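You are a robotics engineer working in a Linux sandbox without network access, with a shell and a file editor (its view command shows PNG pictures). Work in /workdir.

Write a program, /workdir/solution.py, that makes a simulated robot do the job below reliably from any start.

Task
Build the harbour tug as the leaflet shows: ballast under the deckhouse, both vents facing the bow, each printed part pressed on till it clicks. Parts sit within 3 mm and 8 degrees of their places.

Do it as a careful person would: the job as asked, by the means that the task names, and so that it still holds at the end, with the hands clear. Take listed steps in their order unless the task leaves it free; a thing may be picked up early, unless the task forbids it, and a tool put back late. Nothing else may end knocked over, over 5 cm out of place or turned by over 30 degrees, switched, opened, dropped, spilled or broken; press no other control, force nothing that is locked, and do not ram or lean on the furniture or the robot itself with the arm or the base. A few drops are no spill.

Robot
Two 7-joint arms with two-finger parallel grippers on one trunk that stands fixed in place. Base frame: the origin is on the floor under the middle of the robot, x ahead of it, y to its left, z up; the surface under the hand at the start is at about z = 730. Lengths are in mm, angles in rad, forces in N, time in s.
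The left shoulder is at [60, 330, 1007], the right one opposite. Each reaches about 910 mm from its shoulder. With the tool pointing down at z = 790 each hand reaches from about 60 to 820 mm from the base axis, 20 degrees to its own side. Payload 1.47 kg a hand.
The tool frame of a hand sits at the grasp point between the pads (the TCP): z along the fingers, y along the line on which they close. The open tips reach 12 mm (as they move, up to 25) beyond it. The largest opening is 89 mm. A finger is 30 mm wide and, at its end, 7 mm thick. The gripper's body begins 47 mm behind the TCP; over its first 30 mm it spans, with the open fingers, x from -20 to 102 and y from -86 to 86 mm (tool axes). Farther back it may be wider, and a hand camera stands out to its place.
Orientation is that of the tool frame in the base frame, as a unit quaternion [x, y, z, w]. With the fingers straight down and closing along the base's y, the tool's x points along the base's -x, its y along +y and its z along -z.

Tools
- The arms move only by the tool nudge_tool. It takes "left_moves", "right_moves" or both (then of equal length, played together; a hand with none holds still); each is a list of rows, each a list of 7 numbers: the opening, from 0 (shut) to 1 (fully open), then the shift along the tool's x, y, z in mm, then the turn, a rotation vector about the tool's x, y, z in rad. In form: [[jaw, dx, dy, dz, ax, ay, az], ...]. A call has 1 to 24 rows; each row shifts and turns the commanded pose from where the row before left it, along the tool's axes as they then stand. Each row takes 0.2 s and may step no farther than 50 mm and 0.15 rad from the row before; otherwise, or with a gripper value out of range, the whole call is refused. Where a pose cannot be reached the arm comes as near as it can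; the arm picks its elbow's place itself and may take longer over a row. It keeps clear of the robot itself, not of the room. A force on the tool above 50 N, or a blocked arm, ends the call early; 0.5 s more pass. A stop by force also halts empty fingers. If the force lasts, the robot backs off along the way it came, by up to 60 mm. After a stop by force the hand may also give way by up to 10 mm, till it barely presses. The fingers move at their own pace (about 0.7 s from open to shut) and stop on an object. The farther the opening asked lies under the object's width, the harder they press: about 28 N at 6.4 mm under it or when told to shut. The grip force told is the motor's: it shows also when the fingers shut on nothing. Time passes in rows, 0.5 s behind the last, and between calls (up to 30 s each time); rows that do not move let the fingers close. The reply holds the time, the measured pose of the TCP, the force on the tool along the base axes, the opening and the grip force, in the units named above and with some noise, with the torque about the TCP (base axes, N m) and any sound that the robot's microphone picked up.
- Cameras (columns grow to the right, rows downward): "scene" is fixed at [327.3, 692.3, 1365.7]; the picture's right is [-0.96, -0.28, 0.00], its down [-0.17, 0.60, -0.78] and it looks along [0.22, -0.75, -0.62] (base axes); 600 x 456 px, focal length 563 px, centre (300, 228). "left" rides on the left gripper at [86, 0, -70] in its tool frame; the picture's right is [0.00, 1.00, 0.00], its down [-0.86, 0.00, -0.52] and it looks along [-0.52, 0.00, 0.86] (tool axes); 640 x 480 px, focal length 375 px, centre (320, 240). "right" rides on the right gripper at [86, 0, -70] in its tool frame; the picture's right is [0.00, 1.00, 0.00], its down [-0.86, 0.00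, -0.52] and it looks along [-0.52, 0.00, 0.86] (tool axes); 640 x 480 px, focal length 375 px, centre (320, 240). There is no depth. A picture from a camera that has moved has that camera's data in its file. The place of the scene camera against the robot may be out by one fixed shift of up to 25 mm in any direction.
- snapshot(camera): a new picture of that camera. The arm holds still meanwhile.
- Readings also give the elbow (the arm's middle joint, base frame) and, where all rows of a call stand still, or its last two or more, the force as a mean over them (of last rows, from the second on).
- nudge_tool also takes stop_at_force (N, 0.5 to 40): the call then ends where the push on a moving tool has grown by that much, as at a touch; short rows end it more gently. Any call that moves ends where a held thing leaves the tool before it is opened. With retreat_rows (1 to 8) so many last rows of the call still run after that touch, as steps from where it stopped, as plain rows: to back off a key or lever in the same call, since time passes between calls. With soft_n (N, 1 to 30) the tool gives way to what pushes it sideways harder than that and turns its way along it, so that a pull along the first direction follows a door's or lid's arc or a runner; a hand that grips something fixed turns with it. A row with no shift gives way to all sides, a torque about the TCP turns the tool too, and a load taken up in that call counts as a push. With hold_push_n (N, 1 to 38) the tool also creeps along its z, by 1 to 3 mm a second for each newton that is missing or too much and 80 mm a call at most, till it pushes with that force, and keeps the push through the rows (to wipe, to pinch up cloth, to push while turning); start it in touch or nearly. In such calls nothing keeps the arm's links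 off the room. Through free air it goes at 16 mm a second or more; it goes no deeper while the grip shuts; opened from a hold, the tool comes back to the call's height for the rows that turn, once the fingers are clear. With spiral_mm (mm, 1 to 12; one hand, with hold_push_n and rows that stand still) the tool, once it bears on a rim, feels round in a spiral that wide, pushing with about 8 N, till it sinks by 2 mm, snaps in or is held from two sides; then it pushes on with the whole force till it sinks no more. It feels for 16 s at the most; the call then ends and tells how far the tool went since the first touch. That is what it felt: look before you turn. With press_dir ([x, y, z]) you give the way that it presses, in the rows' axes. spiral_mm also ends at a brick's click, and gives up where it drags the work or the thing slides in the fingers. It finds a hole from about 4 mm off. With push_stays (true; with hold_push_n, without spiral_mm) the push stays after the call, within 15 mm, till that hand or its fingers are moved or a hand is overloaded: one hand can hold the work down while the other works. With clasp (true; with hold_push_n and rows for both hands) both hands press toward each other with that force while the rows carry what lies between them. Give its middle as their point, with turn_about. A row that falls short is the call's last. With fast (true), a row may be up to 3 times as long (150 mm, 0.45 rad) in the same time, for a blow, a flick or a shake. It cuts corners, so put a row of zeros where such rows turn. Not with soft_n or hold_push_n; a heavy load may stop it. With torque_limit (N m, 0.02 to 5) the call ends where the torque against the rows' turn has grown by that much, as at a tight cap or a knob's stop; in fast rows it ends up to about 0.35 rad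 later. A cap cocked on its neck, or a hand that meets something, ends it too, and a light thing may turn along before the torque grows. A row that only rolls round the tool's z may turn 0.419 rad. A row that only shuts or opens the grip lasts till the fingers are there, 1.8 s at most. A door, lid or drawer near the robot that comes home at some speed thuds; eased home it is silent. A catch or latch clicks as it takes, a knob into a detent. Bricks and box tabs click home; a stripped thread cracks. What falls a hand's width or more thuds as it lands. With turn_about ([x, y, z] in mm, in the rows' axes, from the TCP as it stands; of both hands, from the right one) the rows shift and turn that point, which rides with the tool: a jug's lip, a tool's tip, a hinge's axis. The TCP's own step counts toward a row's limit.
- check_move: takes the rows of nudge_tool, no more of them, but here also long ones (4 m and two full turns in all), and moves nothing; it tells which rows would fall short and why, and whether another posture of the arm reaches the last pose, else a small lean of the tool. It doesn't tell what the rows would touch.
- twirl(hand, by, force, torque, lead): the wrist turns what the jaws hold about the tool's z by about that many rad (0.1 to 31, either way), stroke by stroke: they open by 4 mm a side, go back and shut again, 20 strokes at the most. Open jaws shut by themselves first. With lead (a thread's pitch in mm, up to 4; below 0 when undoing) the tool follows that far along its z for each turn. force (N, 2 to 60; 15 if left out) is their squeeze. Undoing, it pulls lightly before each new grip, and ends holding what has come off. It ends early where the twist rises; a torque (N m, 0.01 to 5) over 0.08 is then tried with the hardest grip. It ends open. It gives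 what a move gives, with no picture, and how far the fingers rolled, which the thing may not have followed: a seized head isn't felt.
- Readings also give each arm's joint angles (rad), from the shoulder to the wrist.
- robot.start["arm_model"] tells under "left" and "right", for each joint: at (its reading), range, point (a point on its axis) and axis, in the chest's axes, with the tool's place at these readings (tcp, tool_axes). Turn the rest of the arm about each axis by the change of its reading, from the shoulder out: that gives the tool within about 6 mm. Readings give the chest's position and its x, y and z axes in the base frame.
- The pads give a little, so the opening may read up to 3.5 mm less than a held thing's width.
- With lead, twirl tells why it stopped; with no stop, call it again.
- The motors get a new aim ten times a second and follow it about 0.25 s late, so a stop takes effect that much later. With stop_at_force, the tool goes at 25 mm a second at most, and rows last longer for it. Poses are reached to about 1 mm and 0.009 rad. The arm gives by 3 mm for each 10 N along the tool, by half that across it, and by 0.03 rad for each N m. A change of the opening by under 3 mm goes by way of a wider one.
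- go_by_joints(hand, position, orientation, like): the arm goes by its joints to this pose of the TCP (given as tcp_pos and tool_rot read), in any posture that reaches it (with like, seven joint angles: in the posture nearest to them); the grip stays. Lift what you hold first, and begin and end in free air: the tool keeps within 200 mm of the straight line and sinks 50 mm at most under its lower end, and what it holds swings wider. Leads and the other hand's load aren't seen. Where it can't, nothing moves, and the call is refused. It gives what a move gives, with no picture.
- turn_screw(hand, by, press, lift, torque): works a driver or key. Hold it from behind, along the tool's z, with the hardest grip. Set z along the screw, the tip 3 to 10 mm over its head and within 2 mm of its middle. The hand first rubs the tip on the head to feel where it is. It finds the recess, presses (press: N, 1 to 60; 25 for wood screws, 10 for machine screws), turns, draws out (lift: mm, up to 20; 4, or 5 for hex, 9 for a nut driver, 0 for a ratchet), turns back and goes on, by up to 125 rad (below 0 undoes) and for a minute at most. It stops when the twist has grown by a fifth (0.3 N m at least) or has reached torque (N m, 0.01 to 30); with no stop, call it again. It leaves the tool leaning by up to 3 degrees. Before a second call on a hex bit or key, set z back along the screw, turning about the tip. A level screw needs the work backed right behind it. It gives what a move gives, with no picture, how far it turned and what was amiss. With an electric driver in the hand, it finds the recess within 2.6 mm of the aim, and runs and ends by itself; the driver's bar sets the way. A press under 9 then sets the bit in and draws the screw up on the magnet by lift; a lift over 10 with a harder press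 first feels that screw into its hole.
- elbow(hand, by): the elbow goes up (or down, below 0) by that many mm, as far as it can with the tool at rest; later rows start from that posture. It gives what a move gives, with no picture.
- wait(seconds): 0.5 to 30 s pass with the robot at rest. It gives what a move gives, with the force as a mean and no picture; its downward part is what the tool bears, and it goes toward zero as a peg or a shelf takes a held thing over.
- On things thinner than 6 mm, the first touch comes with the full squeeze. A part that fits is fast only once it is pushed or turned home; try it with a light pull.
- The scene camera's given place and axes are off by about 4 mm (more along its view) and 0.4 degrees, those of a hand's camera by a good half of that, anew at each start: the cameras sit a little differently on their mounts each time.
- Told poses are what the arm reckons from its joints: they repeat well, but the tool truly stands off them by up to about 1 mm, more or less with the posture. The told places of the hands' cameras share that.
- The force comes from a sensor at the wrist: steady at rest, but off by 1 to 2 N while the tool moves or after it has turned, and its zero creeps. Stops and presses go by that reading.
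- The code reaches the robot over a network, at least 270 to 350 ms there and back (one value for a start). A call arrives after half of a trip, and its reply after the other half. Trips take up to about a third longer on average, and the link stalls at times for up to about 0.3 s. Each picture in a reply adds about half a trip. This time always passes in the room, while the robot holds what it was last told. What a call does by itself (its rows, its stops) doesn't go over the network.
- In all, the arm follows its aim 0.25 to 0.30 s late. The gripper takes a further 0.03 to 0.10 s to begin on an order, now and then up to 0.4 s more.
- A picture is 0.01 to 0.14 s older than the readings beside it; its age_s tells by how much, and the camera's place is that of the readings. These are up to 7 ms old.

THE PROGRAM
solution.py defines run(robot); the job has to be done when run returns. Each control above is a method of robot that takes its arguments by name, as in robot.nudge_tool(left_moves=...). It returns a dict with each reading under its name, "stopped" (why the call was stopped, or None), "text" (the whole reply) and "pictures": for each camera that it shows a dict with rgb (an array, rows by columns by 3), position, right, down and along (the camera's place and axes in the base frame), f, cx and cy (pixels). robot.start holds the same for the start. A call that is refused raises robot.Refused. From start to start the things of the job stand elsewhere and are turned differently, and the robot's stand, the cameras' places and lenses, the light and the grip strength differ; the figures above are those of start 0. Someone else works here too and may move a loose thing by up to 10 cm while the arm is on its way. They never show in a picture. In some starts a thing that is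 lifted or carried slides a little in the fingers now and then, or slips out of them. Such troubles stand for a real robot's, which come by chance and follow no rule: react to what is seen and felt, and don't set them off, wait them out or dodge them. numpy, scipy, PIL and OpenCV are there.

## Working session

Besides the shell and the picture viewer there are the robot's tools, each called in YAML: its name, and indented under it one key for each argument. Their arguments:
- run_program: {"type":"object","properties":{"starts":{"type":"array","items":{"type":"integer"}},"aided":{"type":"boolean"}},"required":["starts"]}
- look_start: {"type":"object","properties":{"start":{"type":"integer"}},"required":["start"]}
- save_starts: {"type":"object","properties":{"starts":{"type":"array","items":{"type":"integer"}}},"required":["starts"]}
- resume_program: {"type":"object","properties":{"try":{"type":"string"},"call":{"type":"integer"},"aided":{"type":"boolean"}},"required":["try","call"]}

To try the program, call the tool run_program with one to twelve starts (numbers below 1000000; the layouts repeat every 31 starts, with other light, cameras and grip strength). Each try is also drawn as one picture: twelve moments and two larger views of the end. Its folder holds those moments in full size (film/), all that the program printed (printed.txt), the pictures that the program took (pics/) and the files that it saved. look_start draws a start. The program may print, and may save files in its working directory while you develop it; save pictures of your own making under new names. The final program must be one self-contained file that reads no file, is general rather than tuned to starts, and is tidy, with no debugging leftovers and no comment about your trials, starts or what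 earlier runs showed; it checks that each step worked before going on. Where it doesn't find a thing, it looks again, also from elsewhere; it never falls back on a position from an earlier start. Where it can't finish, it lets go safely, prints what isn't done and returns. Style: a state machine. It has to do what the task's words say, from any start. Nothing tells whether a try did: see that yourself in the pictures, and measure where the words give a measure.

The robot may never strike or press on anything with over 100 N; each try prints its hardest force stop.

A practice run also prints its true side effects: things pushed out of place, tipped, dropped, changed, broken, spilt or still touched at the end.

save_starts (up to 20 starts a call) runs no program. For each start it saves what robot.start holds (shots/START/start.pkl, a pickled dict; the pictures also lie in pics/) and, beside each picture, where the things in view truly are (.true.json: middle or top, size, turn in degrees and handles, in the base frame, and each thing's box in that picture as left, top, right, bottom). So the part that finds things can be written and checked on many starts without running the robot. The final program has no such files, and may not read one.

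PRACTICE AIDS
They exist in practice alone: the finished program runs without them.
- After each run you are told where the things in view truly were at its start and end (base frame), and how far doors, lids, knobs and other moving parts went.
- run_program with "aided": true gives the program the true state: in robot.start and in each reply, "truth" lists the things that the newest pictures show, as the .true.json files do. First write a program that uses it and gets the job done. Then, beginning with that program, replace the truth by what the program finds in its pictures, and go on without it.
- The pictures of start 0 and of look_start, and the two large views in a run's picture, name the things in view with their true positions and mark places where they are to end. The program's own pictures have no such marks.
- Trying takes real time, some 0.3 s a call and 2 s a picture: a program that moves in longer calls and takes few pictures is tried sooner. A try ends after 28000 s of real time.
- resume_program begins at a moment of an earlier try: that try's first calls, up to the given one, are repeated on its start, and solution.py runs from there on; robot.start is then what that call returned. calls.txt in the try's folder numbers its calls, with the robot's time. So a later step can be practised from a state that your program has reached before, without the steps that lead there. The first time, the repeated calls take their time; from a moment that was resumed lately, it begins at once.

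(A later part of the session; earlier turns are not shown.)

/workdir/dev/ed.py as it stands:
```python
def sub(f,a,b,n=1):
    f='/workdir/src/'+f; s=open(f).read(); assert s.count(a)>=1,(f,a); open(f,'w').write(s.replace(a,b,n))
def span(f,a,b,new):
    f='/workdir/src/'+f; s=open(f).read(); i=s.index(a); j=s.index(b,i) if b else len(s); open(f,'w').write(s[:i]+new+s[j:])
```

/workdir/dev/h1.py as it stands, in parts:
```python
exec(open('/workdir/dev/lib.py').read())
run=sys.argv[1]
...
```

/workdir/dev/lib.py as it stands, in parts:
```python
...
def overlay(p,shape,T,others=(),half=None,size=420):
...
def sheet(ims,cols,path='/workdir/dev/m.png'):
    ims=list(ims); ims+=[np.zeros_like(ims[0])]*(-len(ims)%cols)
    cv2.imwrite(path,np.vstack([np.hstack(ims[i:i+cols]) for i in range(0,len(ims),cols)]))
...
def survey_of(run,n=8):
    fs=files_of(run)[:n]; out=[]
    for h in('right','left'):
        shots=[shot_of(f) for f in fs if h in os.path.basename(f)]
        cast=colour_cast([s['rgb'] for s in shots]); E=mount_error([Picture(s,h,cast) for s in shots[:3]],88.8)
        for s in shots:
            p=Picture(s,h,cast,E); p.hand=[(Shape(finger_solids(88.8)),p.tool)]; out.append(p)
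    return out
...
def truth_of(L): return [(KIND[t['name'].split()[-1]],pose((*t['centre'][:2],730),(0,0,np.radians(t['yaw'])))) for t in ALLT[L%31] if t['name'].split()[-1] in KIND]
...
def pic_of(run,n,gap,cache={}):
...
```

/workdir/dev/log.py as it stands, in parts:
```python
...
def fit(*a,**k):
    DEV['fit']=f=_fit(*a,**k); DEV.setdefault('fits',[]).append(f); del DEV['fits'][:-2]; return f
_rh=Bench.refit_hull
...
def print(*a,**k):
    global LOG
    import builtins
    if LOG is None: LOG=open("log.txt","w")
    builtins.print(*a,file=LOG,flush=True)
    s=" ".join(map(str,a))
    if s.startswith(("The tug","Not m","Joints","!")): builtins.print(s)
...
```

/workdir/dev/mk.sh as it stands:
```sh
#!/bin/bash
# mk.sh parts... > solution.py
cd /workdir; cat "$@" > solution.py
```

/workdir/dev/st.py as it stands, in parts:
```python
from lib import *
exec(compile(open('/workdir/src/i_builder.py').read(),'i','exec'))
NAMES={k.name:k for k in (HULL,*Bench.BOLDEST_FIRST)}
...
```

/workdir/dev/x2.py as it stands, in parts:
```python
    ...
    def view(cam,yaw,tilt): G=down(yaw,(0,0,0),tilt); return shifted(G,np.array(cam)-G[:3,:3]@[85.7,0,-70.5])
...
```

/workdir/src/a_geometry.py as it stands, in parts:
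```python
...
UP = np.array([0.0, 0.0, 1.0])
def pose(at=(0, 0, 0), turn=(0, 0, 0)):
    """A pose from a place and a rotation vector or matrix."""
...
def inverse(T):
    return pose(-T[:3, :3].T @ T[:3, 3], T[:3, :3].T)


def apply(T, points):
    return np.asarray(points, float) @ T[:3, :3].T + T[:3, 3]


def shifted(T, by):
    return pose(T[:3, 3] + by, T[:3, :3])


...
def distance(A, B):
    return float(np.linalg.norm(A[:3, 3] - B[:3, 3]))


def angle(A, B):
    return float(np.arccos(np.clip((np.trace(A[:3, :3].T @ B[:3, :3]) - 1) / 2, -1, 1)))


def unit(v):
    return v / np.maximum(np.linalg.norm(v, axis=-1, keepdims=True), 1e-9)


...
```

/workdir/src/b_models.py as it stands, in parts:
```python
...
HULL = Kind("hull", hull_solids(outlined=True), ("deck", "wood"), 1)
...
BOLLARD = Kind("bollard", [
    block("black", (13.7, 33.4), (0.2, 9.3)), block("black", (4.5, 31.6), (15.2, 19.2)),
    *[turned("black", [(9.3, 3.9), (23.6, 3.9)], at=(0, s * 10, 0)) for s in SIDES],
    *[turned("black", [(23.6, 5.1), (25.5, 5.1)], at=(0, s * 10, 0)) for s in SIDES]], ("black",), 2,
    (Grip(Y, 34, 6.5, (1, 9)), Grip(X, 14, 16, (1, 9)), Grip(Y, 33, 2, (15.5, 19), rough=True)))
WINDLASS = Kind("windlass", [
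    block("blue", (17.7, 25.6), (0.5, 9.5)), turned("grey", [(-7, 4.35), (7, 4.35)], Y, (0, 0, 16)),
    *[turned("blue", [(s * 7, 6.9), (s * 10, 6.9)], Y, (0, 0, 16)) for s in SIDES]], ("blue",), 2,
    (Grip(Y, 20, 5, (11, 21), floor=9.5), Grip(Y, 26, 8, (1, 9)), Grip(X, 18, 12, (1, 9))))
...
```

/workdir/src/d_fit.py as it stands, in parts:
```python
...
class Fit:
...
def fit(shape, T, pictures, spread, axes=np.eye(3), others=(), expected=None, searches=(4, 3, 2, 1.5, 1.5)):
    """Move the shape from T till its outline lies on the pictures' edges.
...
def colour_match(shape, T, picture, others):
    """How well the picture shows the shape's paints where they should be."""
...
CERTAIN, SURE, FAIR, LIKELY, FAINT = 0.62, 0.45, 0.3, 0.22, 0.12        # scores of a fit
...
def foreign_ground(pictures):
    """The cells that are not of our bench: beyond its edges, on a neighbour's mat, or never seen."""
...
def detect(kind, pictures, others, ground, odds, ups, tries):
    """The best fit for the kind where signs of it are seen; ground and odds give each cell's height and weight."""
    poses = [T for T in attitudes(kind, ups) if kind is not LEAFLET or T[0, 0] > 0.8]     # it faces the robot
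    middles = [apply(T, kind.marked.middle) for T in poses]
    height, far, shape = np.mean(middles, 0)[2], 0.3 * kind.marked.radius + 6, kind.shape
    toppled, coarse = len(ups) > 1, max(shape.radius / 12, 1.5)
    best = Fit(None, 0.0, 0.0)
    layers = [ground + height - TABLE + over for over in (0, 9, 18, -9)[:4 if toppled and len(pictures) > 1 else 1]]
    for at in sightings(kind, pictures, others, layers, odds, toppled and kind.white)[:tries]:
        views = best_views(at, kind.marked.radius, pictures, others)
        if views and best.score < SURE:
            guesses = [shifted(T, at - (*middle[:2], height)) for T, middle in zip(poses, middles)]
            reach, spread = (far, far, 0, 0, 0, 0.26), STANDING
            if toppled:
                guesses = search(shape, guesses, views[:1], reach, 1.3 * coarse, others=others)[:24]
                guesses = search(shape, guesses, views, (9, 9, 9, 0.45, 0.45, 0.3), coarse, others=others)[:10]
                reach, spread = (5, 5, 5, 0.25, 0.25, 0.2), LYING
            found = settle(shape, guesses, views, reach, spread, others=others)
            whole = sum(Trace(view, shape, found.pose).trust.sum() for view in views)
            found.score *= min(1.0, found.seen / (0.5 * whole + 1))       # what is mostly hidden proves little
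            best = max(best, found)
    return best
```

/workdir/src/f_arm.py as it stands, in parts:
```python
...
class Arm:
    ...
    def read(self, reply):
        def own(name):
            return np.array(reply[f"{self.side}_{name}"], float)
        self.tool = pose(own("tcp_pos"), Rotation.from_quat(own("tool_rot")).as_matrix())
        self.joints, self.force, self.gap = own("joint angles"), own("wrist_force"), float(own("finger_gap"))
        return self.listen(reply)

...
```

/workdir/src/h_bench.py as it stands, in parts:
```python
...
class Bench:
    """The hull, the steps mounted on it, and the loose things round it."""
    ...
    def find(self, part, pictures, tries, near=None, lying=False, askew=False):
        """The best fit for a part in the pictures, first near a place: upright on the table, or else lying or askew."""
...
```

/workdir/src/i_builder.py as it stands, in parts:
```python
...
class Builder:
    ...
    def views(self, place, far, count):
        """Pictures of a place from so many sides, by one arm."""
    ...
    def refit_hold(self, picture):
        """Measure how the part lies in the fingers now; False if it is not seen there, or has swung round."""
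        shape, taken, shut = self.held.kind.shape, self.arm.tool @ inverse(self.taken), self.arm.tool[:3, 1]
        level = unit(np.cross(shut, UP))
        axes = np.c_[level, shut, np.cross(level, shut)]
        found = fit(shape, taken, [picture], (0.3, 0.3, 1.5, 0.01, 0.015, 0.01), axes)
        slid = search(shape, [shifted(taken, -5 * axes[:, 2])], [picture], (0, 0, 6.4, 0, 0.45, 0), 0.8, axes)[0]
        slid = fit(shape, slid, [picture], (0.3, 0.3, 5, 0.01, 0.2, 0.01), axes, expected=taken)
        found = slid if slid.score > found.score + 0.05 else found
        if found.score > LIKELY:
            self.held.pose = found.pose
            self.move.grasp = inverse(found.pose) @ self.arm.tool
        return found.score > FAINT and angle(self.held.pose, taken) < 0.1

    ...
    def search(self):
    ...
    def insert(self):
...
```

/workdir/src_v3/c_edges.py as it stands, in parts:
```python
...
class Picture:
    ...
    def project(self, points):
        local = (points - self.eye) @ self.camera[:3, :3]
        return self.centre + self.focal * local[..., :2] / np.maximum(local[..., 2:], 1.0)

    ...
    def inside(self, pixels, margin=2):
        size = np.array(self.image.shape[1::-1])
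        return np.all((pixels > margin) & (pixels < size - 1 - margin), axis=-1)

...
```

View /workdir/dev/m.png

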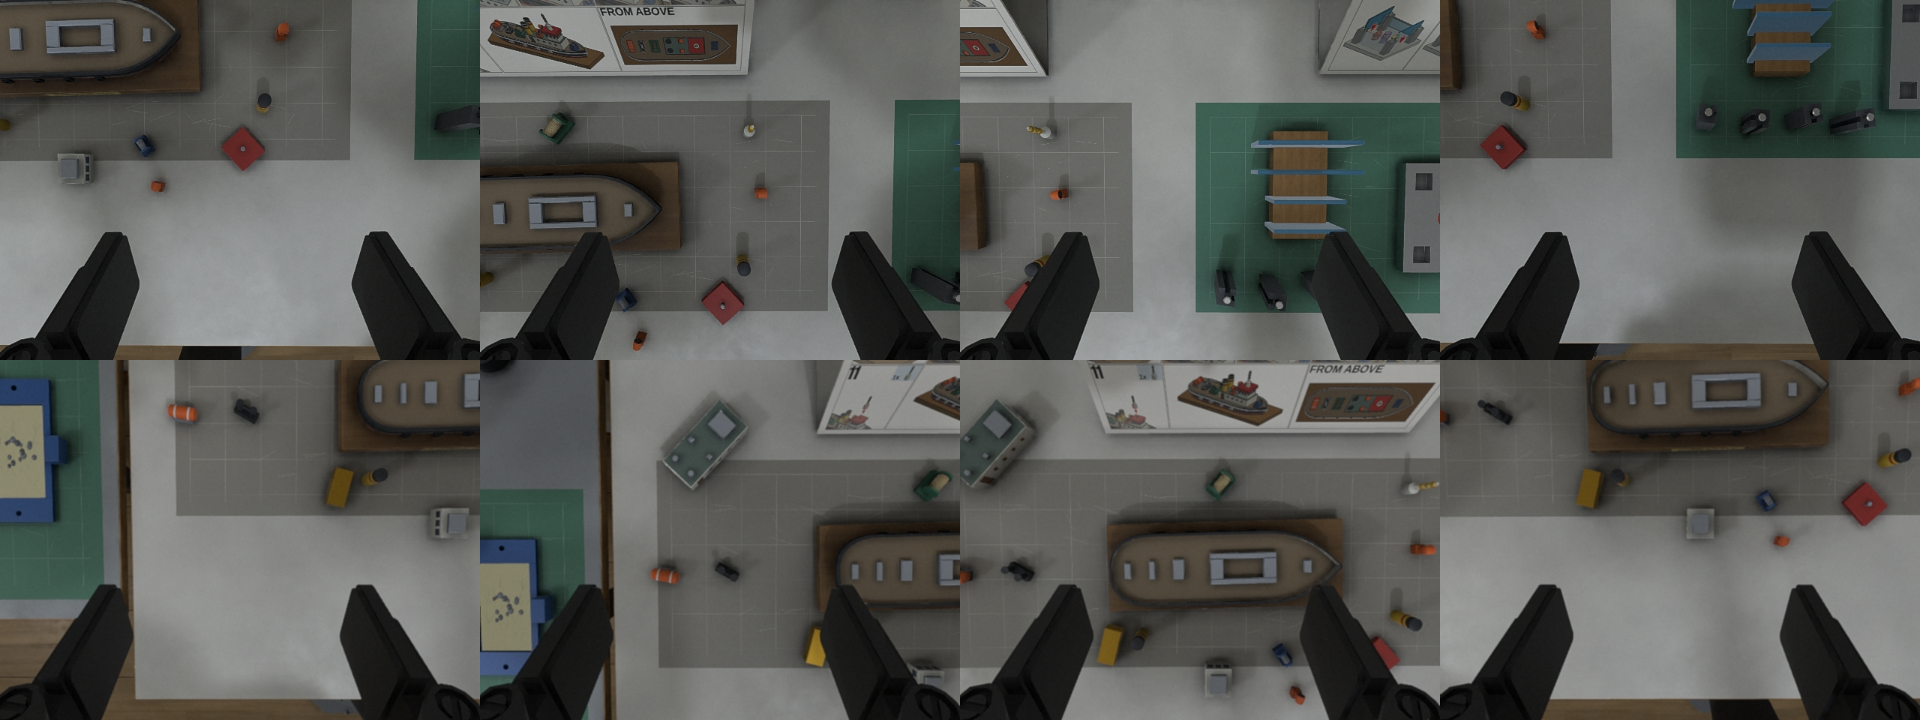

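```bash
cd /workdir; cat > dev/h2.py <<'E'
exec(open('/workdir/dev/lib.py').read())
_s=settle
def settle(shape,g,views,*a,**k):
    f=_s(shape,g,views,*a,**k)
    pts=apply(f.pose,shape.corners)
    print('    cand',f.pose[:2,3].round(),'%.0f'%np.degrees(np.arctan2(f.pose[1,0],f.pose[0,0])),'%.2f/%d'%(f.score,f.seen),'inside',[round(float(v.inside(v.project(pts)).mean()),2) for v in views],views[0].side)
    return f
for run in sys.argv[1:]:
    P=survey_of(run); L=int(run.split('start')[1])%31
    b=Bench([np.array([60,330,1007.]),np.array([60,-330,1007.])]); b.foreign=foreign_ground(P)
    H=[T for k,T in truth_of(L) if k is HULL][0]
    print(run,'true',H[:2,3].round(),'%.0f'%np.degrees(np.arctan2(H[1,0],H[0,0])))
    f=b.find(b.hull,P,tries=10)
    print('  ->',f.pose[:2,3].round(),'%.2f'%f.score,'OK' if distance(f.pose,H)<8 and angle(f.pose,H)<.1 else 'WRONG')
E
ls runs | tail -30 | tr '\n' ' '; export OMP_NUM_THREADS=1; python dev/h2.py 033_start191 033_start211 033_start213 033_start189
```

```text
018_start121 018_start123 018_start126 019_start0 020_start0 021_start0 021_start8 022_start8 023_start8 024_start8 025_start22 025_start6 025_start8 026_start8 027_start8 028_start8 029_start8 030_start158 030_start160 030_start167 030_start180 030_start182 030_start184 031_start0 032_start167 032_start184 033_start189 033_start191 033_start211 033_start213 033_start191 true [686. 132.] -89
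    cand [687. 132.] -89 0.44/2382 inside [1.0, 0.53, 0.85] left
    cand [945.  31.] -90 0.08/530 inside [0.51, 0.18] right
    cand [ 289. -440.] 95 0.01/343 inside [0.62] right
    cand [207. 534.] -90 0.47/81 inside [0.02] left
  -> [207. 534.] 0.47 WRONG
033_start211 true [448. 107.] 132
    cand [448. 107.] 132 0.49/1445 inside [1.0, 0.42, 0.45] left
  -> [448. 107.] 0.49 OK
033_start213 true [509.  57.] 174
    cand [507.  57.] 174 0.54/1108 inside [1.0, 0.53, 0.01] right
  -> [507.  57.] 0.54 OK
033_start189 true [ 650. -133.] -83
    cand [ 648. -133.] -83 0.45/2662 inside [1.0, 1.0, 0.62] right
    cand [ 893. -129.] 82 0.04/1493 inside [0.98, 0.7, 0.0] right
    cand [718. 293.] 180 0.02/2229 inside [1.0, 1.0, 0.48] left
    cand [484. 290.] -180 0.02/1978 inside [1.0, 1.0, 0.52] left
  -> [ 648. -133.] 0.45 OK
```

```bash
cd /workdir; python - <<'E'
import sys; sys.path.insert(0,'dev')
from ed import *
sub('d_fit.py','''            found.score *= min(1.0, found.seen / (0.5 * whole + 1))       # what is mostly hidden proves little
''','''            framed = max(view.inside(view.project(apply(found.pose, shape.corners))).mean() for view in views)
            found.score *= min(1.0, found.seen / (0.5 * whole + 1), 2 * framed)     # what is mostly unseen proves little
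''')
E
grep -n -A4 "^ALIGN" runs/033_start213/log.txt | grep -E "ALIGN|hold" | cut -c1-200; grep -B12 -A8 "False" runs/033_start211/log.txt | cut -c1-220 | head -60
```

```text
28:ALIGN ballast t=131 call=57 pic=11 cpu=44 {}
29-      hold [-0.4  0.1  0.1  0.2  0.2  0.1] ['0.75', '0.77'] True 24.1
31-      hold [-0.   0.6 -0.3  0.1  1.3 -0. ] ['0.70', '0.26'] True 24.1
49:ALIGN deckhouse t=179 call=91 pic=17 cpu=49 {}
50-      hold [ 0.7  0.1 -0.9 -0.3 -1.  -0.4] ['0.58', '0.63'] True 52.1
52-      hold [-0.2  0.1  0.1  0.6  0.2  0.3] ['0.62', '0.67'] True 52.1
71:ALIGN winch t=229 call=125 pic=23 cpu=54 {'snap': 1}
72-      hold [ 0.   0.4 -0.9 -0.2 -1.5 -0.3] ['0.53', '0.58'] True 30.0
74-      hold [ 0.2 -0.1 -0.  -0.  -0.2  0.4] ['0.51', '0.53'] True 30.0
92:ALIGN raft t=266 call=153 pic=29 cpu=59 {'snap': 2}
93-      hold [ 0.6 -0.  -0.5  0.1 -0.5 -0.2] ['0.70', '0.71'] True 15.8
95-      hold [-0.4  0.2  0.1  0.   0.7 -0. ] ['0.69', '0.69'] True 15.8
113:ALIGN bollard t=312 call=185 pic=35 cpu=62 {'snap': 3}
114-      hold [ 0.1  0.8 -0.3  0.3 -1.3  0.1] ['0.63', '0.26'] True 34.0
116-      hold [-0.  -0.8 -0.4 -0.4  0.2 -0.3] ['0.45', '0.39'] True 34.0
140:ALIGN windlass t=387 call=230 pic=41 cpu=67 {'snap': 4}
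141-      hold [-6.4 -0.2  2.9  0.1 28.8 -0.2] ['0.49', '0.63'] False 20.1
160:ALIGN windlass t=431 call=261 pic=46 cpu=69 {'snap': 4}
161-      hold [ 0.  -0.2 -0.3  0.2  0.2 -0.4] ['0.47', '0.48'] True 20.1
163-      hold [-5.6 -0.2  3.1 -0.4 23.8  0.5] ['0.41', '0.63'] False 20.1
181:ALIGN windlass t=472 call=291 pic=52 cpu=72 {'snap': 4}
182-      hold [ 0.2  0.1  0.3  0.2 -0.9  0. ] ['0.78', '0.77'] True 20.1
184-      hold [-0.   0.3 -0.1  0.2  0.   0.2] ['0.68', '0.68'] True 20.1
204:ALIGN funnel t=512 call=319 pic=58 cpu=75 {'snap': 5}
205-      hold [ 0.3  0.  -1.  -0.2 -2.1  0. ] ['0.57', '0.64'] True 16.8
207-      hold [-1.   0.1  1.4  0.2  3.6  0. ] ['0.69', '0.70'] True 16.8
228:ALIGN funnel t=565 call=358 pic=64 cpu=77 {'snap': 6}
229-      hold [ 0.1 -0.2  1.4 -0.3 -1.5  0. ] ['0.32', '0.81'] True 16.8
231-      hold [-0.1 -0.1 -0.1 -0.2  0.2  0. ] ['0.81', '0.79'] True 16.8
251:ALIGN vent t=628 call=398 pic=70 cpu=89 {'snap': 7}
252-      hold [-0.4 -0.6  1.7 -0.4  0.5 -0.3] ['0.33', '0.67'] True 12.9
254-      hold [-0.2  0.5  0.2  0.3  1.   0.2] ['0.35', '0.56'] True 12.9
273:ALIGN vent t=694 call=441 pic=76 cpu=91 {'snap': 8}
274-      hold [-0.3 -0.3 -0.6 -0.2 -0.4  0. ] ['0.64', '0.67'] True 12.9
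276-      hold [ 0.2 -0.1  0.4 -0.1  0.2 -0.1] ['0.48', '0.52'] True 12.9
296:ALIGN wheelhouse t=750 call=482 pic=82 cpu=96 {'snap': 9}
297-      hold [-0.7  0.2  0.4  0.2  0.   0.1] ['0.85', '0.85'] True 39.9
299-      hold [0.5 0.4 0.1 0.2 0.4 1. ] ['0.73', '0.77'] True 39.9
319:ALIGN roof t=801 call=520 pic=88 cpu=101 {'snap': 10}
320-      hold [ 0.3 -0.4  0.7  0.2 -0.2  0.1] ['0.70', '0.70'] True 41.9
322-      hold [-0.2  0.2 -0.1 -0.1 -0.2  0.1] ['0.80', '0.80'] True 41.9
342:ALIGN mast t=856 call=558 pic=94 cpu=106 {'snap': 11}
343-      hold [-0.  -0.4  0.1  0.2 -0.6 -0. ] ['0.54', '0.56'] True 14.9
345-      hold [0.1 0.  0.1 0.1 0.3 0. ] ['0.61', '0.65'] True 14.9
APPROACH bollard t=346 call=209 pic=40 cpu=81 {'snap': 3}
      move left 34 mounts cost 1.7 at [725.5 499.1 758.5] tilt 0 grasp [ 0.   0.  28.5] [ 0.  0. -1.] up [0. 0. 1.] 
      swing -0.42 -> 0.00 moved 0.4
      refit bollard [ 0.3 -0.1  0.   0.   0.  -1.2] 0.60/101
      refit bollard [ 0.3 -0.4  0.   0.   0.   0.3] 0.64/156
GRASP bollard t=376 call=225 pic=42 cpu=82 {'snap': 3}
      refit bollard [0. 0. 0. 0. 0. 0.] 0.50/181
CARRY bollard t=383 call=230 pic=43 cpu=82 {'snap': 3}
      move left 34 mounts cost 1.7 at [725.9 499.7 759.6] tilt 0 grasp [-0.1  0.  29.6] [ 0.  0. -1.] up [0. 0. 1.] 
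ALIGN bollard t=395 call=235 pic=43 cpu=82 {'snap': 3}
      hold [ 0.2  0.1  1.9 -0.2 -1.4 -0.2] ['0.32', '0.58'] True 34.0
      hull [0.  0.9 0.1 0.5 0.2 0.6] 0.83/351 True
      hold [-5.8  0.1 -1.3  0.3 32.1 -0. ] ['0.20', '0.35'] False 34.0
      hull [ 0.1  0.2 -0.2  0.1  0.1  0.1] 0.75/246 True
CHOOSE bollard t=396 call=238 pic=45 cpu=83 {'snap': 3}
CARRY bollard t=396 call=238 pic=45 cpu=83 {'snap': 3}
      move left 34 [350.  -20.  729.8] cost 0.0 at [511.9  35.7 821.3] tilt 0 grasp [-5.  -0.1 28.5] [ 0.3  0.  -1. ] up [-0.3  0.   1. ] 
SET_DOWN bollard t=402 call=241 pic=45 cpu=83 {'snap': 3}
      hold [  6.7   0.    4.8  -0.9 -34.7   1.7] ['0.11', '0.61'] True 30.0
      press [ 0.4 -0.7 -3.6] over floor 17.3 [-0.7  1.   5. ]
CHOOSE bollard t=410 call=248 pic=46 cpu=83 {'snap': 3}
--
CHOOSE vent t=779 call=495 pic=76 cpu=108 {'snap': 8}
APPROACH vent t=779 call=495 pic=76 cpu=119 {'snap': 8}
      move right 12 [670.1  80.1 729.7] cost 13.8 at [ 876.2 -123.7  761.2] tilt 60 grasp [  0.6 -15.9  31.2] [ 0.   0.9 -0.5] up [0. 0. 1.] -0.225
      refit vent [-0.4 -0.4  0.   0.   0.  -5. ] 0.68/52
      refit vent [ 0.1 -0.2  0.   0.   0.   3.6] 0.60/102
GRASP vent t=806 call=504 pic=78 cpu=121 {'snap': 8}
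      refit vent [ 0.5 -0.1  0.   0.   0.   0.1] 0.36/117
CARRY vent t=813 call=508 pic=79 cpu=121 {'snap': 8}
      move right 12 [670.1  80.1 729.7] cost 13.8 at [ 875.9 -124.4  761.7] tilt 60 grasp [  0.6 -16.   31.7] [ 0.   0.9 -0.5] up [0. 0. 1.] -0.225
      swing -0.54 -> -0.01 moved 0.7
      swing -0.59 -> -0.11 moved 0.5
SET_DOWN vent t=832 call=519 pic=79 cpu=121 {'snap': 8}
      hold [  4.2   0.5   4.1   0.3 -29.1   0.3] ['0.14', '0.46'] False 13.2
      press [ 3.9  4.2 -4.9] over floor 18.6 [ 6.   2.5 18.1]
CHOOSE vent t=849 call=534 pic=80 cpu=122 {'snap': 8}
APPROACH vent t=849 call=534 pic=80 cpu=122 {'snap': 8}
      move left 13 mounts cost 2.3 at [674.2  85.3 757.2] tilt 0 grasp [ 0.   0.  27.2] [ 0.  0. -1.] up [0. 0. 1.] 
       short [-3.7 -0.9 -4.7  0.6  3.6 -1.9] [1.12, 1.13, -0.34, 1.1, -1.17, 1.2, 2.13]
      swing -0.43 -> -0.02 moved 0.3
      swing -0.45 -> 0.00 moved 1.1
      refit vent [0.4 3.1 0.  0.  0.  2.9] 0.79/70
```

```bash
cd /workdir; grep -h "hold" runs/0{25,30,32,33}_*/log.txt | grep False | cut -c1-200; grep -h "hold" runs/0{25,30,32,33}_*/log.txt | wc -l;  sed -n '/APPROACH deckhouse/,/CARRY deckhouse/p' runs/033_start211/log.txt | cut -c1-220
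```

```text
      hold [0. 0. 0. 0. 0. 0.] ['0.11', '0.79'] False 16.7
      hold [0. 0. 0. 0. 0. 0.] ['0.24', '0.77'] False 34.0
      hold [0. 0. 0. 0. 0. 0.] ['0.29', '0.28'] False 13.2
      hold [0. 0. 0. 0. 0. 0.] ['0.29', '0.29'] False 13.2
      hold [0. 0. 0. 0. 0. 0.] ['0.20', '0.68'] False 16.1
      hold [-5.9  0.2  2.2  0.3 41.7  0.2] ['0.24', '0.37'] False 33.8
      hold [-5.8 -0.   0.3  0.8 22.7 -0.7] ['0.34', '0.44'] False 20.0
      hold [-8.3 -0.4  4.8 -0.4 34.5 -0.1] ['0.20', '0.36'] False 20.0
      hold [  3.   -0.2   1.3   0.1 -17.3  -0.4] ['0.77', '0.83'] False 38.1
      hold [  7.6   0.1   1.   -0.3 -24.1   0.3] ['0.11', '0.49'] False 50.0
      hold [-5.8  0.1 -1.3  0.3 32.1 -0. ] ['0.20', '0.35'] False 34.0
      hold [  4.2   0.5   4.1   0.3 -29.1   0.3] ['0.14', '0.46'] False 13.2
      hold [-6.4 -0.2  2.9  0.1 28.8 -0.2] ['0.49', '0.63'] False 20.1
      hold [-5.6 -0.2  3.1 -0.4 23.8  0.5] ['0.41', '0.63'] False 20.1
282
APPROACH deckhouse t=138 call=71 pic=14 cpu=55 {}
      move left 52 mounts cost 0.5 at [597.6 391.1 755.7] tilt 0 grasp [ 0.   0.  25.7] [ 0.  0. -1.] up [0. 0. 1.] 
      refit deckhouse [-0.4  7.6  0.   0.   0.  -0.2] 0.76/415
      refit deckhouse [-0.1 -0.1  0.   0.   0.  -0.1] 0.69/560
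GRASP deckhouse t=148 call=77 pic=16 cpu=57 {}
      refit deckhouse [0. 0. 0. 0. 0. 0.] 0.12/665
      find deckhouse ([660.0, 385.0, 747.0], [0.0, -0.0, 10.0]) 0.22/396 1s pic 17 truth 
CHOOSE deckhouse t=153 call=80 pic=17 cpu=59 {}
SEARCH deckhouse t=153 call=80 pic=17 cpu=59 {}
      find deckhouse ([690.0, 390.0, 746.0], [0.0, 0.0, 10.0]) 0.72/572 2s pic 19 truth []
      swing -0.56 -> -0.01 moved 0.2
      find deckhouse ([690.0, 390.0, 746.0], [-0.0, -0.0, 10.0]) 0.75/983 3s pic 22 truth []
CHOOSE deckhouse t=194 call=104 pic=22 cpu=65 {}
APPROACH deckhouse t=194 call=104 pic=22 cpu=65 {}
      move left 52 mounts cost 0.5 at [690.5 389.8 755.7] tilt 0 grasp [ 0.   0.  25.7] [ 0.  0. -1.] up [0. 0. 1.] 
      tug 0.40/98
      refit winch [ 0.7 -0.2  0.   0.   0.  -0.1] 0.56/137
      refit deckhouse [-0.3  0.4  0.   0.   0.  -0. ] 0.80/332
      refit deckhouse [-0.3  0.1  0.   0.   0.  -0. ] 0.70/560
GRASP deckhouse t=205 call=109 pic=24 cpu=68 {}
      refit deckhouse [-0.1  0.1  0.   0.   0.  -0. ] 0.58/651
CARRY deckhouse t=214 call=113 pic=25 cpu=68 {}
```

```bash
cd /workdir; for r in runs/0{30,32,33}_*; do awk -v r=$r '/^[A-Z_]+ /{h=$0} /move /{m=$0} /hold/ && /False/ {print r, h; print "   ", m; print "   ", $0}' $r/log.txt | cut -c1-170; done; cat runs/033_start213/calls.txt | sed -n 225,236p | cut -c1-200
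```

```text
runs/030_start160 ALIGN bollard t=581 call=226 pic=62 cpu=214 {'snap': 3}
          move left 34 mounts cost 1.6 at [676.2 420.7 757.7] tilt 0 grasp [-0.2  0.  27.7] [-0.  0. -1.]
          hold [-5.9  0.2  2.2  0.3 41.7  0.2] ['0.24', '0.37'] False 33.8
runs/030_start167 ALIGN windlass t=463 call=231 pic=51 cpu=95 {'snap': 4}
          move right 20 mounts cost 1.1 at [426.5 -54.2 765.1] tilt 0 grasp [ 4.2  0.  35.1] [-0.  0. -1.]
          hold [-5.8 -0.   0.3  0.8 22.7 -0.7] ['0.34', '0.44'] False 20.0
runs/030_start167 ALIGN windlass t=507 call=256 pic=57 cpu=97 {'snap': 4}
          move right 20 mounts cost 1.1 at [435.3   0.1 765.2] tilt 0 grasp [ 4.   0.  35.2] [ 0.  0. -1.]
          hold [-8.3 -0.4  4.8 -0.4 34.5 -0.1] ['0.20', '0.36'] False 20.0
runs/030_start184 ALIGN raft t=362 call=164 pic=40 cpu=115 {'snap': 2}
          move left 38 mounts cost 3.4 at [698.4 411.  764. ] tilt 24 grasp [-7.9  0.  34. ] [ 0.4 -0.  -0.9]
          hold [  3.   -0.2   1.3   0.1 -17.3  -0.4] ['0.77', '0.83'] False 38.1
runs/033_start191 SET_DOWN ballast t=1296 call=611 pic=76 cpu=244 {}
          move left 50 [660.    0.  738.4] cost 11.2 at [398.6  90.1 761.7] tilt 27 grasp [  0.  -18.2  26.9] [ 0.   0.9 -0.5] up [ 0.  -1.   0.1] 
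          hold [  7.6   0.1   1.   -0.3 -24.1   0.3] ['0.11', '0.49'] False 50.0
runs/033_start211 ALIGN bollard t=395 call=235 pic=43 cpu=82 {'snap': 3}
          move left 34 mounts cost 1.7 at [725.9 499.7 759.6] tilt 0 grasp [-0.1  0.  29.6] [ 0.  0. -1.] up [0. 0. 1.] 
          hold [-5.8  0.1 -1.3  0.3 32.1 -0. ] ['0.20', '0.35'] False 34.0
runs/033_start211 SET_DOWN vent t=832 call=519 pic=79 cpu=121 {'snap': 8}
          move right 12 [670.1  80.1 729.7] cost 13.8 at [ 875.9 -124.4  761.7] tilt 60 grasp [  0.6 -16.   31.7] [ 0.   0.9 -0.5] up [0. 0. 1.] -0.225
          hold [  4.2   0.5   4.1   0.3 -29.1   0.3] ['0.14', '0.46'] False 13.2
runs/033_start213 ALIGN windlass t=387 call=230 pic=41 cpu=67 {'snap': 4}
          move right 20 mounts cost 1.1 at [ 723.2 -136.5  765.1] tilt 0 grasp [ 4.5  0.  35.1] [-0.  0. -1.] up [0. 0. 1.] 
          hold [-6.4 -0.2  2.9  0.1 28.8 -0.2] ['0.49', '0.63'] False 20.1
runs/033_start213 ALIGN windlass t=431 call=261 pic=46 cpu=69 {'snap': 4}
          move right 20 mounts cost 1.1 at [426.3 -91.5 765.5] tilt 0 grasp [ 3.6  0.  35.5] [ 0.  0. -1.] up [0. 0. 1.] 
          hold [-5.6 -0.2  3.1 -0.4 23.8  0.5] ['0.41', '0.63'] False 20.1
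225 375.0 s go_by_joints
226 378.3 s nudge_tool
227 381.6 s nudge_tool
228 384.5 s nudge_tool
229 385.8 s go_by_joints
230 387.1 s go_by_joints
231 387.4 s snapshot
232 390.1 s nudge_tool
233 392.2 s nudge_tool
234 394.3 s nudge_tool
235 396.0 s nudge_tool
236 396.4 s snapshot
```

```bash
cd /workdir; cat > dev/h3.py <<'E'
exec(open('/workdir/dev/lib.py').read())
cases=[('033_start213',42,WINDLASS,20.1,(4.5,0,35.1)),('033_start213',48,WINDLASS,20.1,(3.6,0,35.5)),('033_start211',45,BOLLARD,34,(-0.1,0,29.6)),('030_start167',52,WINDLASS,20,(4.2,0,35.1)),('030_start160',63,BOLLARD,34,(-.2,0,27.7))]
ims=[]
for run,n,kind,gap,at in cases:
    p=pic_of(run,n,gap); shape=kind.shape; best=None
    for s in (1,-1):
        g=pose(at,np.diag([-s,s,-1.0])); taken=p.tool@inverse(g)
        shut=p.tool[:3,1]; level=unit(np.cross(shut,UP)); axes=np.c_[level,shut,np.cross(level,shut)]
        f=fit(shape,taken,[p],(0.3,0.3,1.5,0.01,0.015,0.01),axes)
        sl=search(shape,[shifted(taken,-5*axes[:,2])],[p],(0,0,6.4,0,0.45,0),0.8,axes)[0]
        sl=fit(shape,sl,[p],(0.3,0.3,5,0.01,0.2,0.01),axes,expected=taken)
        print(run,n,s,'%.2f/%d cm %.2f'%(f.score,f.seen,colour_match(shape,f.pose,p,[])),'%.2f/%d cm %.2f'%(sl.score,sl.seen,colour_match(shape,sl.pose,p,[])),(sl.pose-taken)[:3,3],angle(sl.pose,taken))
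        if best is None or f.score>best[0].score: best=f,sl
    ims+=[overlay(p,shape,best[0].pose,half=70,size=380),overlay(p,shape,best[1].pose,half=70,size=380)]
sheet(ims[0::2]+ims[1::2],5)
E
OMP_NUM_THREADS=1 python dev/h3.py
```

```text
033_start213 42 1 0.62/158 cm 0.90 0.59/148 cm 0.83 [-2.72  0.14  1.07] 0.2510637505284505
033_start213 42 -1 0.23/126 cm 0.63 0.41/144 cm 0.74 [ 3.89 -0.19 -5.09] 0.34144457345894524
033_start213 48 1 0.66/156 cm 0.90 0.60/149 cm 0.87 [-2.58  0.04  0.08] 0.24007968749720496
033_start213 48 -1 0.42/129 cm 0.59 0.65/132 cm 0.91 [-3.26  0.72 -9.87] 0.2764539640598134
033_start211 45 1 0.21/126 cm 0.41 0.35/130 cm 0.38 [-1.26  1.34 -4.04] 0.15203663143761031
033_start211 45 -1 0.22/127 cm 0.41 0.36/130 cm 0.38 [-1.37  1.44 -3.9 ] 0.16575217583142055
030_start167 52 1 0.34/154 cm 0.68 0.58/159 cm 0.77 [ 0.01  0.04 -2.56] 0.002012745398943858
030_start167 52 -1 0.16/129 cm 0.45 0.29/134 cm 0.48 [ 0.01  0.21 -3.7 ] 0.021037711418730266
030_start160 63 1 0.72/133 cm 0.86 0.72/130 cm 0.86 [-0.01 -0.28 -0.47] 0.019572638336032306
030_start160 63 -1 0.72/130 cm 0.86 0.72/130 cm 0.86 [ 0.01 -0.53 -0.25] 0.02532641856167326
```

View /workdir/dev/m.png

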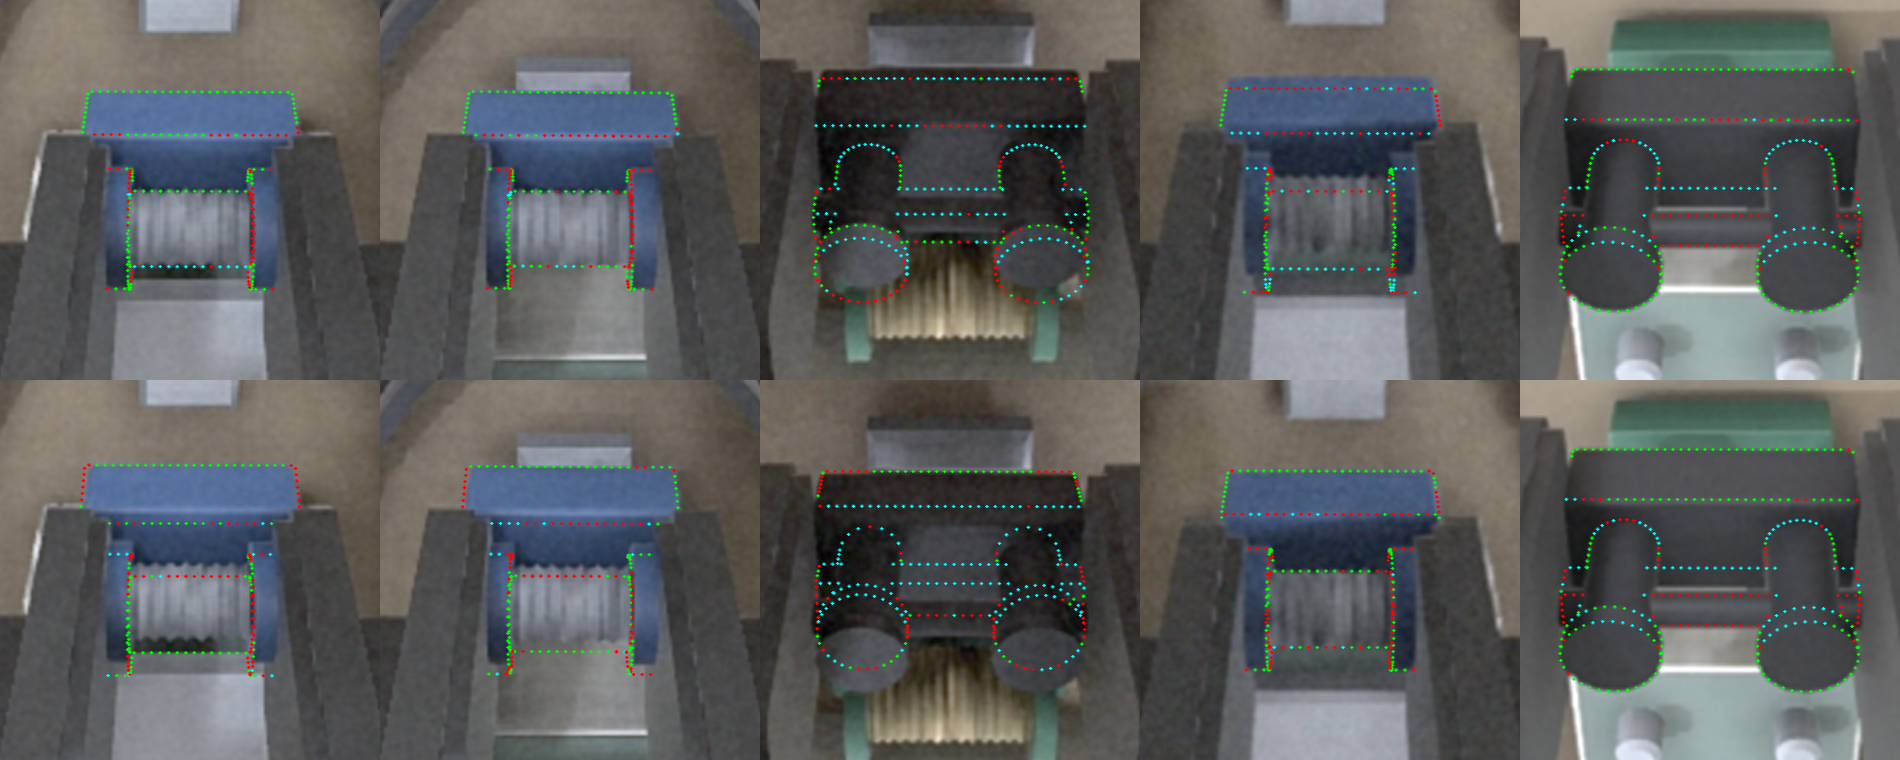

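```bash
cd /workdir; python - <<'E'
import glob,re,numpy as np
for f in sorted(glob.glob('runs/03[0-3]_*/log.txt')):
    h=''
    for l in open(f):
        if l[0].isupper(): h=l[:40]
        m=re.match(r'\s+hold \[(.*?)\] (.*)',l)
        if m:
            v=np.array(m[1].split(),float)
            if np.abs(v[:3]).max()>1.5 or abs(v[4])>4: print(f[5:17],h.split('cpu')[0].strip(),v,m[2])
E
```

```text
030_start160 ALIGN deckhouse t=409 call=116 pic=38 cp [-1.2  0.1  3.6 -0.5 -7.5  0.4] ['0.27', '0.53'] True 52.1
030_start160 ALIGN deckhouse t=409 call=116 pic=38 cp [-2.3  0.1  0.9  0.6  6.  -0.4] ['0.21', '0.80'] True 52.1
030_start160 ALIGN bollard t=581 call=226 pic=62 [-5.9  0.2  2.2  0.3 41.7  0.2] ['0.24', '0.37'] False 33.8
030_start160 SET_DOWN bollard t=589 call=231 pic=64 c [  7.8   0.    2.   -0.2 -47.5  -0.2] ['0.24', '0.50'] True 33.8
030_start167 ALIGN ballast t=101 call=31 pic=11 [-0.8 -0.2  2.6  0.2  4.   0.1] ['0.15', '0.74'] True 50.1
030_start167 ALIGN windlass t=463 call=231 pic=51 [-0.1  0.4  3.4  0.2  0.1  0.3] ['0.34', '0.52'] True 20.0
030_start167 ALIGN windlass t=463 call=231 pic=51 [-5.8 -0.   0.3  0.8 22.7 -0.7] ['0.34', '0.44'] False 20.0
030_start167 SET_DOWN windlass t=477 call=237 pic=53 [  7.6  -0.3   0.   -0.7 -27.9   0.2] ['0.30', '0.59'] True 20.0
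030_start167 ALIGN windlass t=507 call=256 pic=57 [-0.8  0.1  2.  -0.1  3.6  0.2] ['0.26', '0.53'] True 20.0
030_start167 ALIGN windlass t=507 call=256 pic=57 [-8.3 -0.4  4.8 -0.4 34.5 -0.1] ['0.20', '0.36'] False 20.0
030_start167 SET_DOWN windlass t=529 call=264 pic=59 [ 10.7   0.4  -2.9   0.4 -38.5   0.2] ['0.58', '0.59'] True 20.0
030_start180 ALIGN funnel t=414 call=228 pic=59 [ 0.1 -0.2  1.7 -0.7  0.4 -0. ] ['0.21', '0.79'] True 16.9
030_start184 ALIGN raft t=362 call=164 pic=40 [  3.   -0.2   1.3   0.1 -17.3  -0.4] ['0.77', '0.83'] False 38.1
030_start184 SET_DOWN raft t=369 call=166 pic=41 [-3.5 -0.2  0.5 -0.4 17.4  0.3] ['0.88', '0.87'] True 38.1
030_start184 ALIGN raft t=411 call=189 pic=45 [0.  0.5 1.9 0.1 0.2 0.2] ['0.28', '0.68'] True 16.0
032_start167 SET_DOWN ballast t=240 call=102 pic=19 c [-1.6  0.1  0.9 -0.8  7.5 -0.2] ['0.49', '0.80'] True 50.1
033_start189 ALIGN funnel t=467 call=285 pic=47 [-0.3 -0.2  1.8 -1.1 -0.2  0.1] ['0.29', '0.72'] True 16.8
033_start191 SET_DOWN ballast t=1296 call=611 pic=76 [  7.6   0.1   1.   -0.3 -24.1   0.3] ['0.11', '0.49'] False 50.0
033_start211 ALIGN bollard t=395 call=235 pic=43 [ 0.2  0.1  1.9 -0.2 -1.4 -0.2] ['0.32', '0.58'] True 34.0
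033_start211 ALIGN bollard t=395 call=235 pic=43 [-5.8  0.1 -1.3  0.3 32.1 -0. ] ['0.20', '0.35'] False 34.0
033_start211 SET_DOWN bollard t=402 call=241 pic=45 c [  6.7   0.    4.8  -0.9 -34.7   1.7] ['0.11', '0.61'] True 30.0
033_start211 ALIGN funnel t=581 call=357 pic=61 [-0.5  0.4  1.7  1.2  2.5  0. ] ['0.37', '0.74'] True 16.8
033_start211 SET_DOWN vent t=832 call=519 pic=79 [  4.2   0.5   4.1   0.3 -29.1   0.3] ['0.14', '0.46'] False 13.2
033_start211 ALIGN vent t=903 call=564 pic=83 [-0.2  0.3  2.1  0.2  1.8  0. ] ['0.08', '0.66'] True 12.7
033_start213 ALIGN windlass t=387 call=230 pic=41 [-6.4 -0.2  2.9  0.1 28.8 -0.2] ['0.49', '0.63'] False 20.1
033_start213 SET_DOWN windlass t=396 call=235 pic=42 [  6.9   0.3  -0.3  -0.8 -28.4  -0.3] ['0.73', '0.72'] True 20.1
033_start213 ALIGN windlass t=431 call=261 pic=46 [-5.6 -0.2  3.1 -0.4 23.8  0.5] ['0.41', '0.63'] False 20.1
033_start213 SET_DOWN windlass t=444 call=269 pic=48 [  6.1   0.8  -0.5   0.1 -23.3  -0.2] ['0.65', '0.68'] True 20.1
033_start213 ALIGN vent t=628 call=398 pic=70 [-0.4 -0.6  1.7 -0.4  0.5 -0.3] ['0.33', '0.67'] True 12.9
```

```bash
cd /workdir; python - <<'E'
import sys; sys.path.insert(0,'dev')
from ed import *
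s=open('src/i_builder.py').read()
a=s.index("        found = fit(shape, taken, [picture], (0.3"); b=s.index("        if found.score > LIKELY:\n            self.held.pose")
s=s[:a]+'''        found = Fit(taken, 0.0, 0)
        for slide, swing, doubt in ((0, 0, 0), (6.4, 0, 0.03), (6.4, 0.45, 0.15)):
            T = shifted(taken, -0.8 * slide * axes[:, 2])
            T = search(shape, [T], [picture], (0, 0, slide, 0, swing, 0), 0.8, axes)[0]
            spread = (0.3, 0.3, 1.5 + slide / 2, 0.01, 0.015 + slide / 500 + swing / 2.5, 0.01)
            other = fit(shape, T, [picture], spread, axes, expected=taken)
            found = other if other.score > found.score + doubt else found
'''+s[b:]
open('src/i_builder.py','w').write(s)
E
sed -i "s/del DEV\['fits'\]\[:-2\]/del DEV['fits'][:-3]/" dev/log.py
cat > dev/h3.py <<'E'
exec(open('/workdir/dev/lib.py').read())
cases=[('033_start213',42,WINDLASS,20.1,(4.5,0,35.1)),('033_start213',48,WINDLASS,20.1,(3.6,0,35.5)),('033_start211',44,BOLLARD,34,(-0.1,0,29.6)),('033_start211',45,BOLLARD,34,(-0.1,0,29.6)),('033_start211',46,BOLLARD,30,(-0.1,0,29.6)),('030_start167',52,WINDLASS,20,(4.2,0,35.1)),('030_start167',53,WINDLASS,20,(4.2,0,35.1)),('030_start167',58,WINDLASS,20,(4.,0,35.2)),('030_start167',59,WINDLASS,20,(4.,0,35.2)),('030_start160',64,BOLLARD,34,(-.2,0,27.7))]
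ims=[]
for run,n,kind,gap,at in cases:
    picture=p=pic_of(run,n,gap); shape=kind.shape
    g=pose(at,np.diag([-1,1,-1.0])); taken=p.tool@inverse(g)
    shut=p.tool[:3,1]; level=unit(np.cross(shut,UP)); axes=np.c_[level,shut,np.cross(level,shut)]
    found = Fit(taken, 0.0, 0); out=[]
    for slide, swing, doubt in ((0, 0, 0), (6.4, 0, 0.03), (6.4, 0.45, 0.15)):
            T = shifted(taken, -0.8 * slide * axes[:, 2])
            T = search(shape, [T], [picture], (0, 0, slide, 0, swing, 0), 0.8, axes)[0]
            spread = (0.3, 0.3, 1.5 + slide / 2, 0.01, 0.015 + slide / 500 + swing / 2.5, 0.01)
            other = fit(shape, T, [picture], spread, axes, expected=taken)
            found = other if other.score > found.score + doubt else found
            out.append('%.2f dz%.1f a%.2f'%(other.score,(other.pose-taken)[2,3],angle(other.pose,taken)))
    print(run,n,out,'%.2f'%found.score)
    ims+=[overlay(p,shape,found.pose,half=70,size=380)]
sheet(ims,5)
E
OMP_NUM_THREADS=1 python dev/h3.py
```

```text
033_start213 42 ['0.62 dz-0.2 a0.01', '0.50 dz1.7 a0.01', '0.61 dz1.1 a0.24'] 0.62
033_start213 48 ['0.66 dz-0.6 a0.02', '0.68 dz-0.8 a0.03', '0.58 dz-0.7 a0.09'] 0.66
033_start211 44 ['0.28 dz-0.2 a0.00', '0.58 dz-2.3 a0.01', '0.58 dz-2.3 a0.01'] 0.58
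033_start211 45 ['0.21 dz-0.0 a0.00', '0.47 dz-2.6 a0.01', '0.34 dz-4.1 a0.16'] 0.47
033_start211 46 ['0.10 dz0.0 a0.00', '0.63 dz-4.4 a0.03', '0.67 dz-4.3 a0.04'] 0.63
030_start167 52 ['0.34 dz0.0 a0.00', '0.58 dz-2.5 a0.00', '0.58 dz-2.6 a0.00'] 0.58
030_start167 53 ['0.38 dz-0.3 a0.01', '0.56 dz-2.3 a0.01', '0.53 dz-2.2 a0.03'] 0.56
030_start167 58 ['0.55 dz-0.4 a0.01', '0.56 dz-0.6 a0.01', '0.54 dz-0.5 a0.03'] 0.55
030_start167 59 ['0.58 dz-0.8 a0.01', '0.59 dz-0.8 a0.01', '0.59 dz-0.7 a0.01'] 0.58
030_start160 64 ['0.14 dz-0.1 a0.00', '0.58 dz-2.3 a0.01', '0.58 dz-2.2 a0.01'] 0.58
```

View /workdir/dev/m.png

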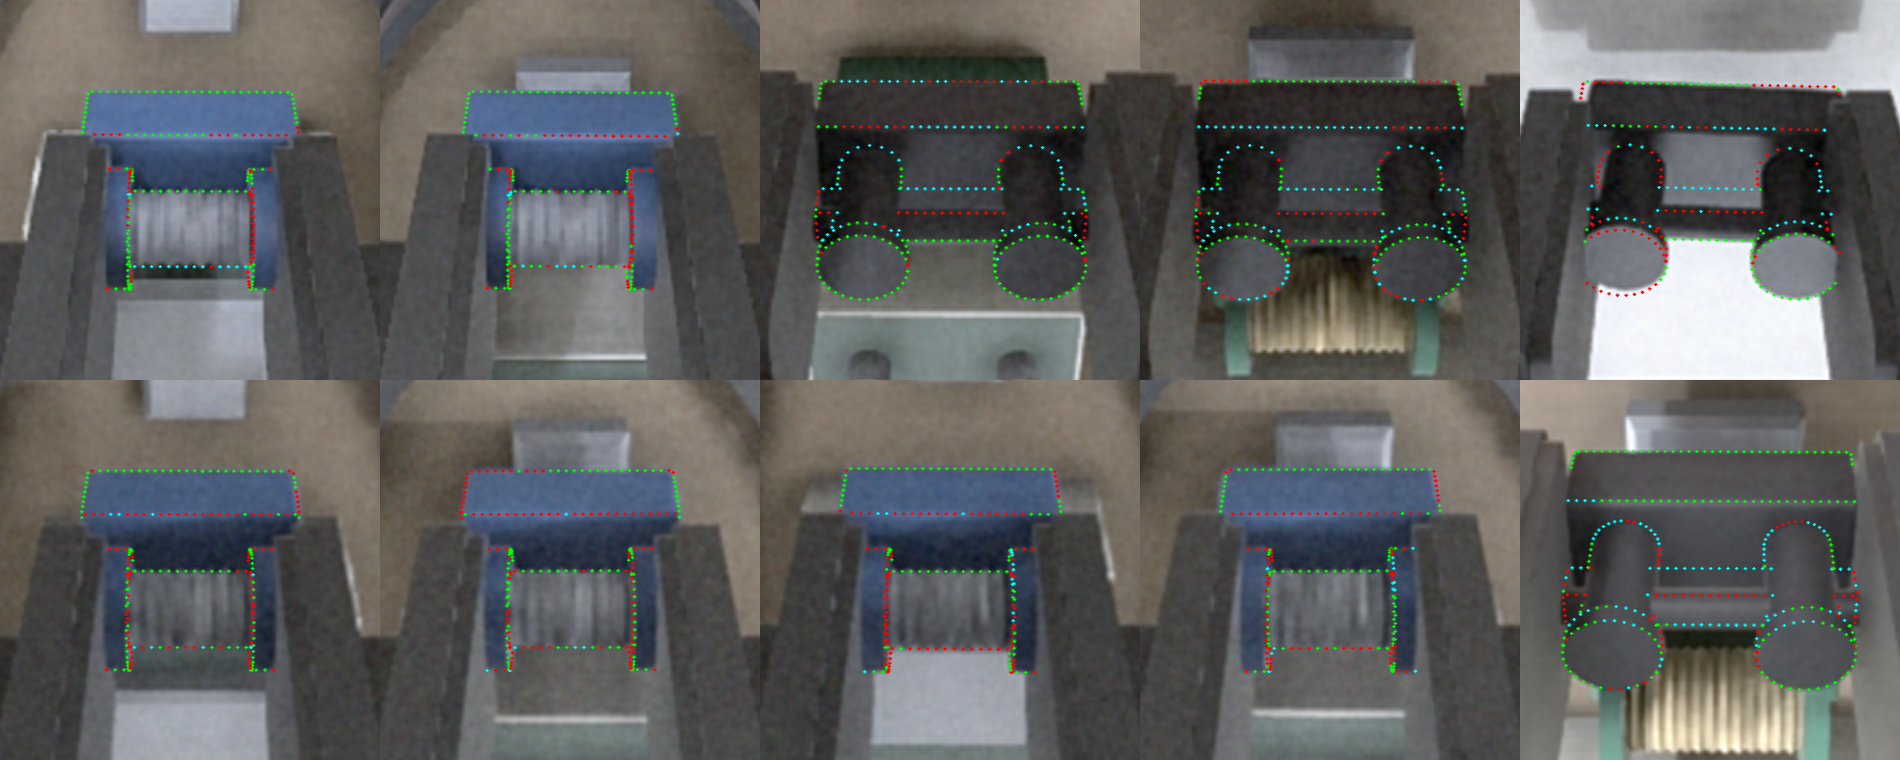

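```bash
cd /workdir; dev/mk.sh src/[a-i]_*.py dev/log.py; OMP_NUM_THREADS=1 python dev/h2.py 033_start191 | tail -2
```

```text
    cand [441. 644.] 0 0.04/629 inside [1.0, 0.45, 0.0] left
  -> [687. 132.] 0.44 OK
```

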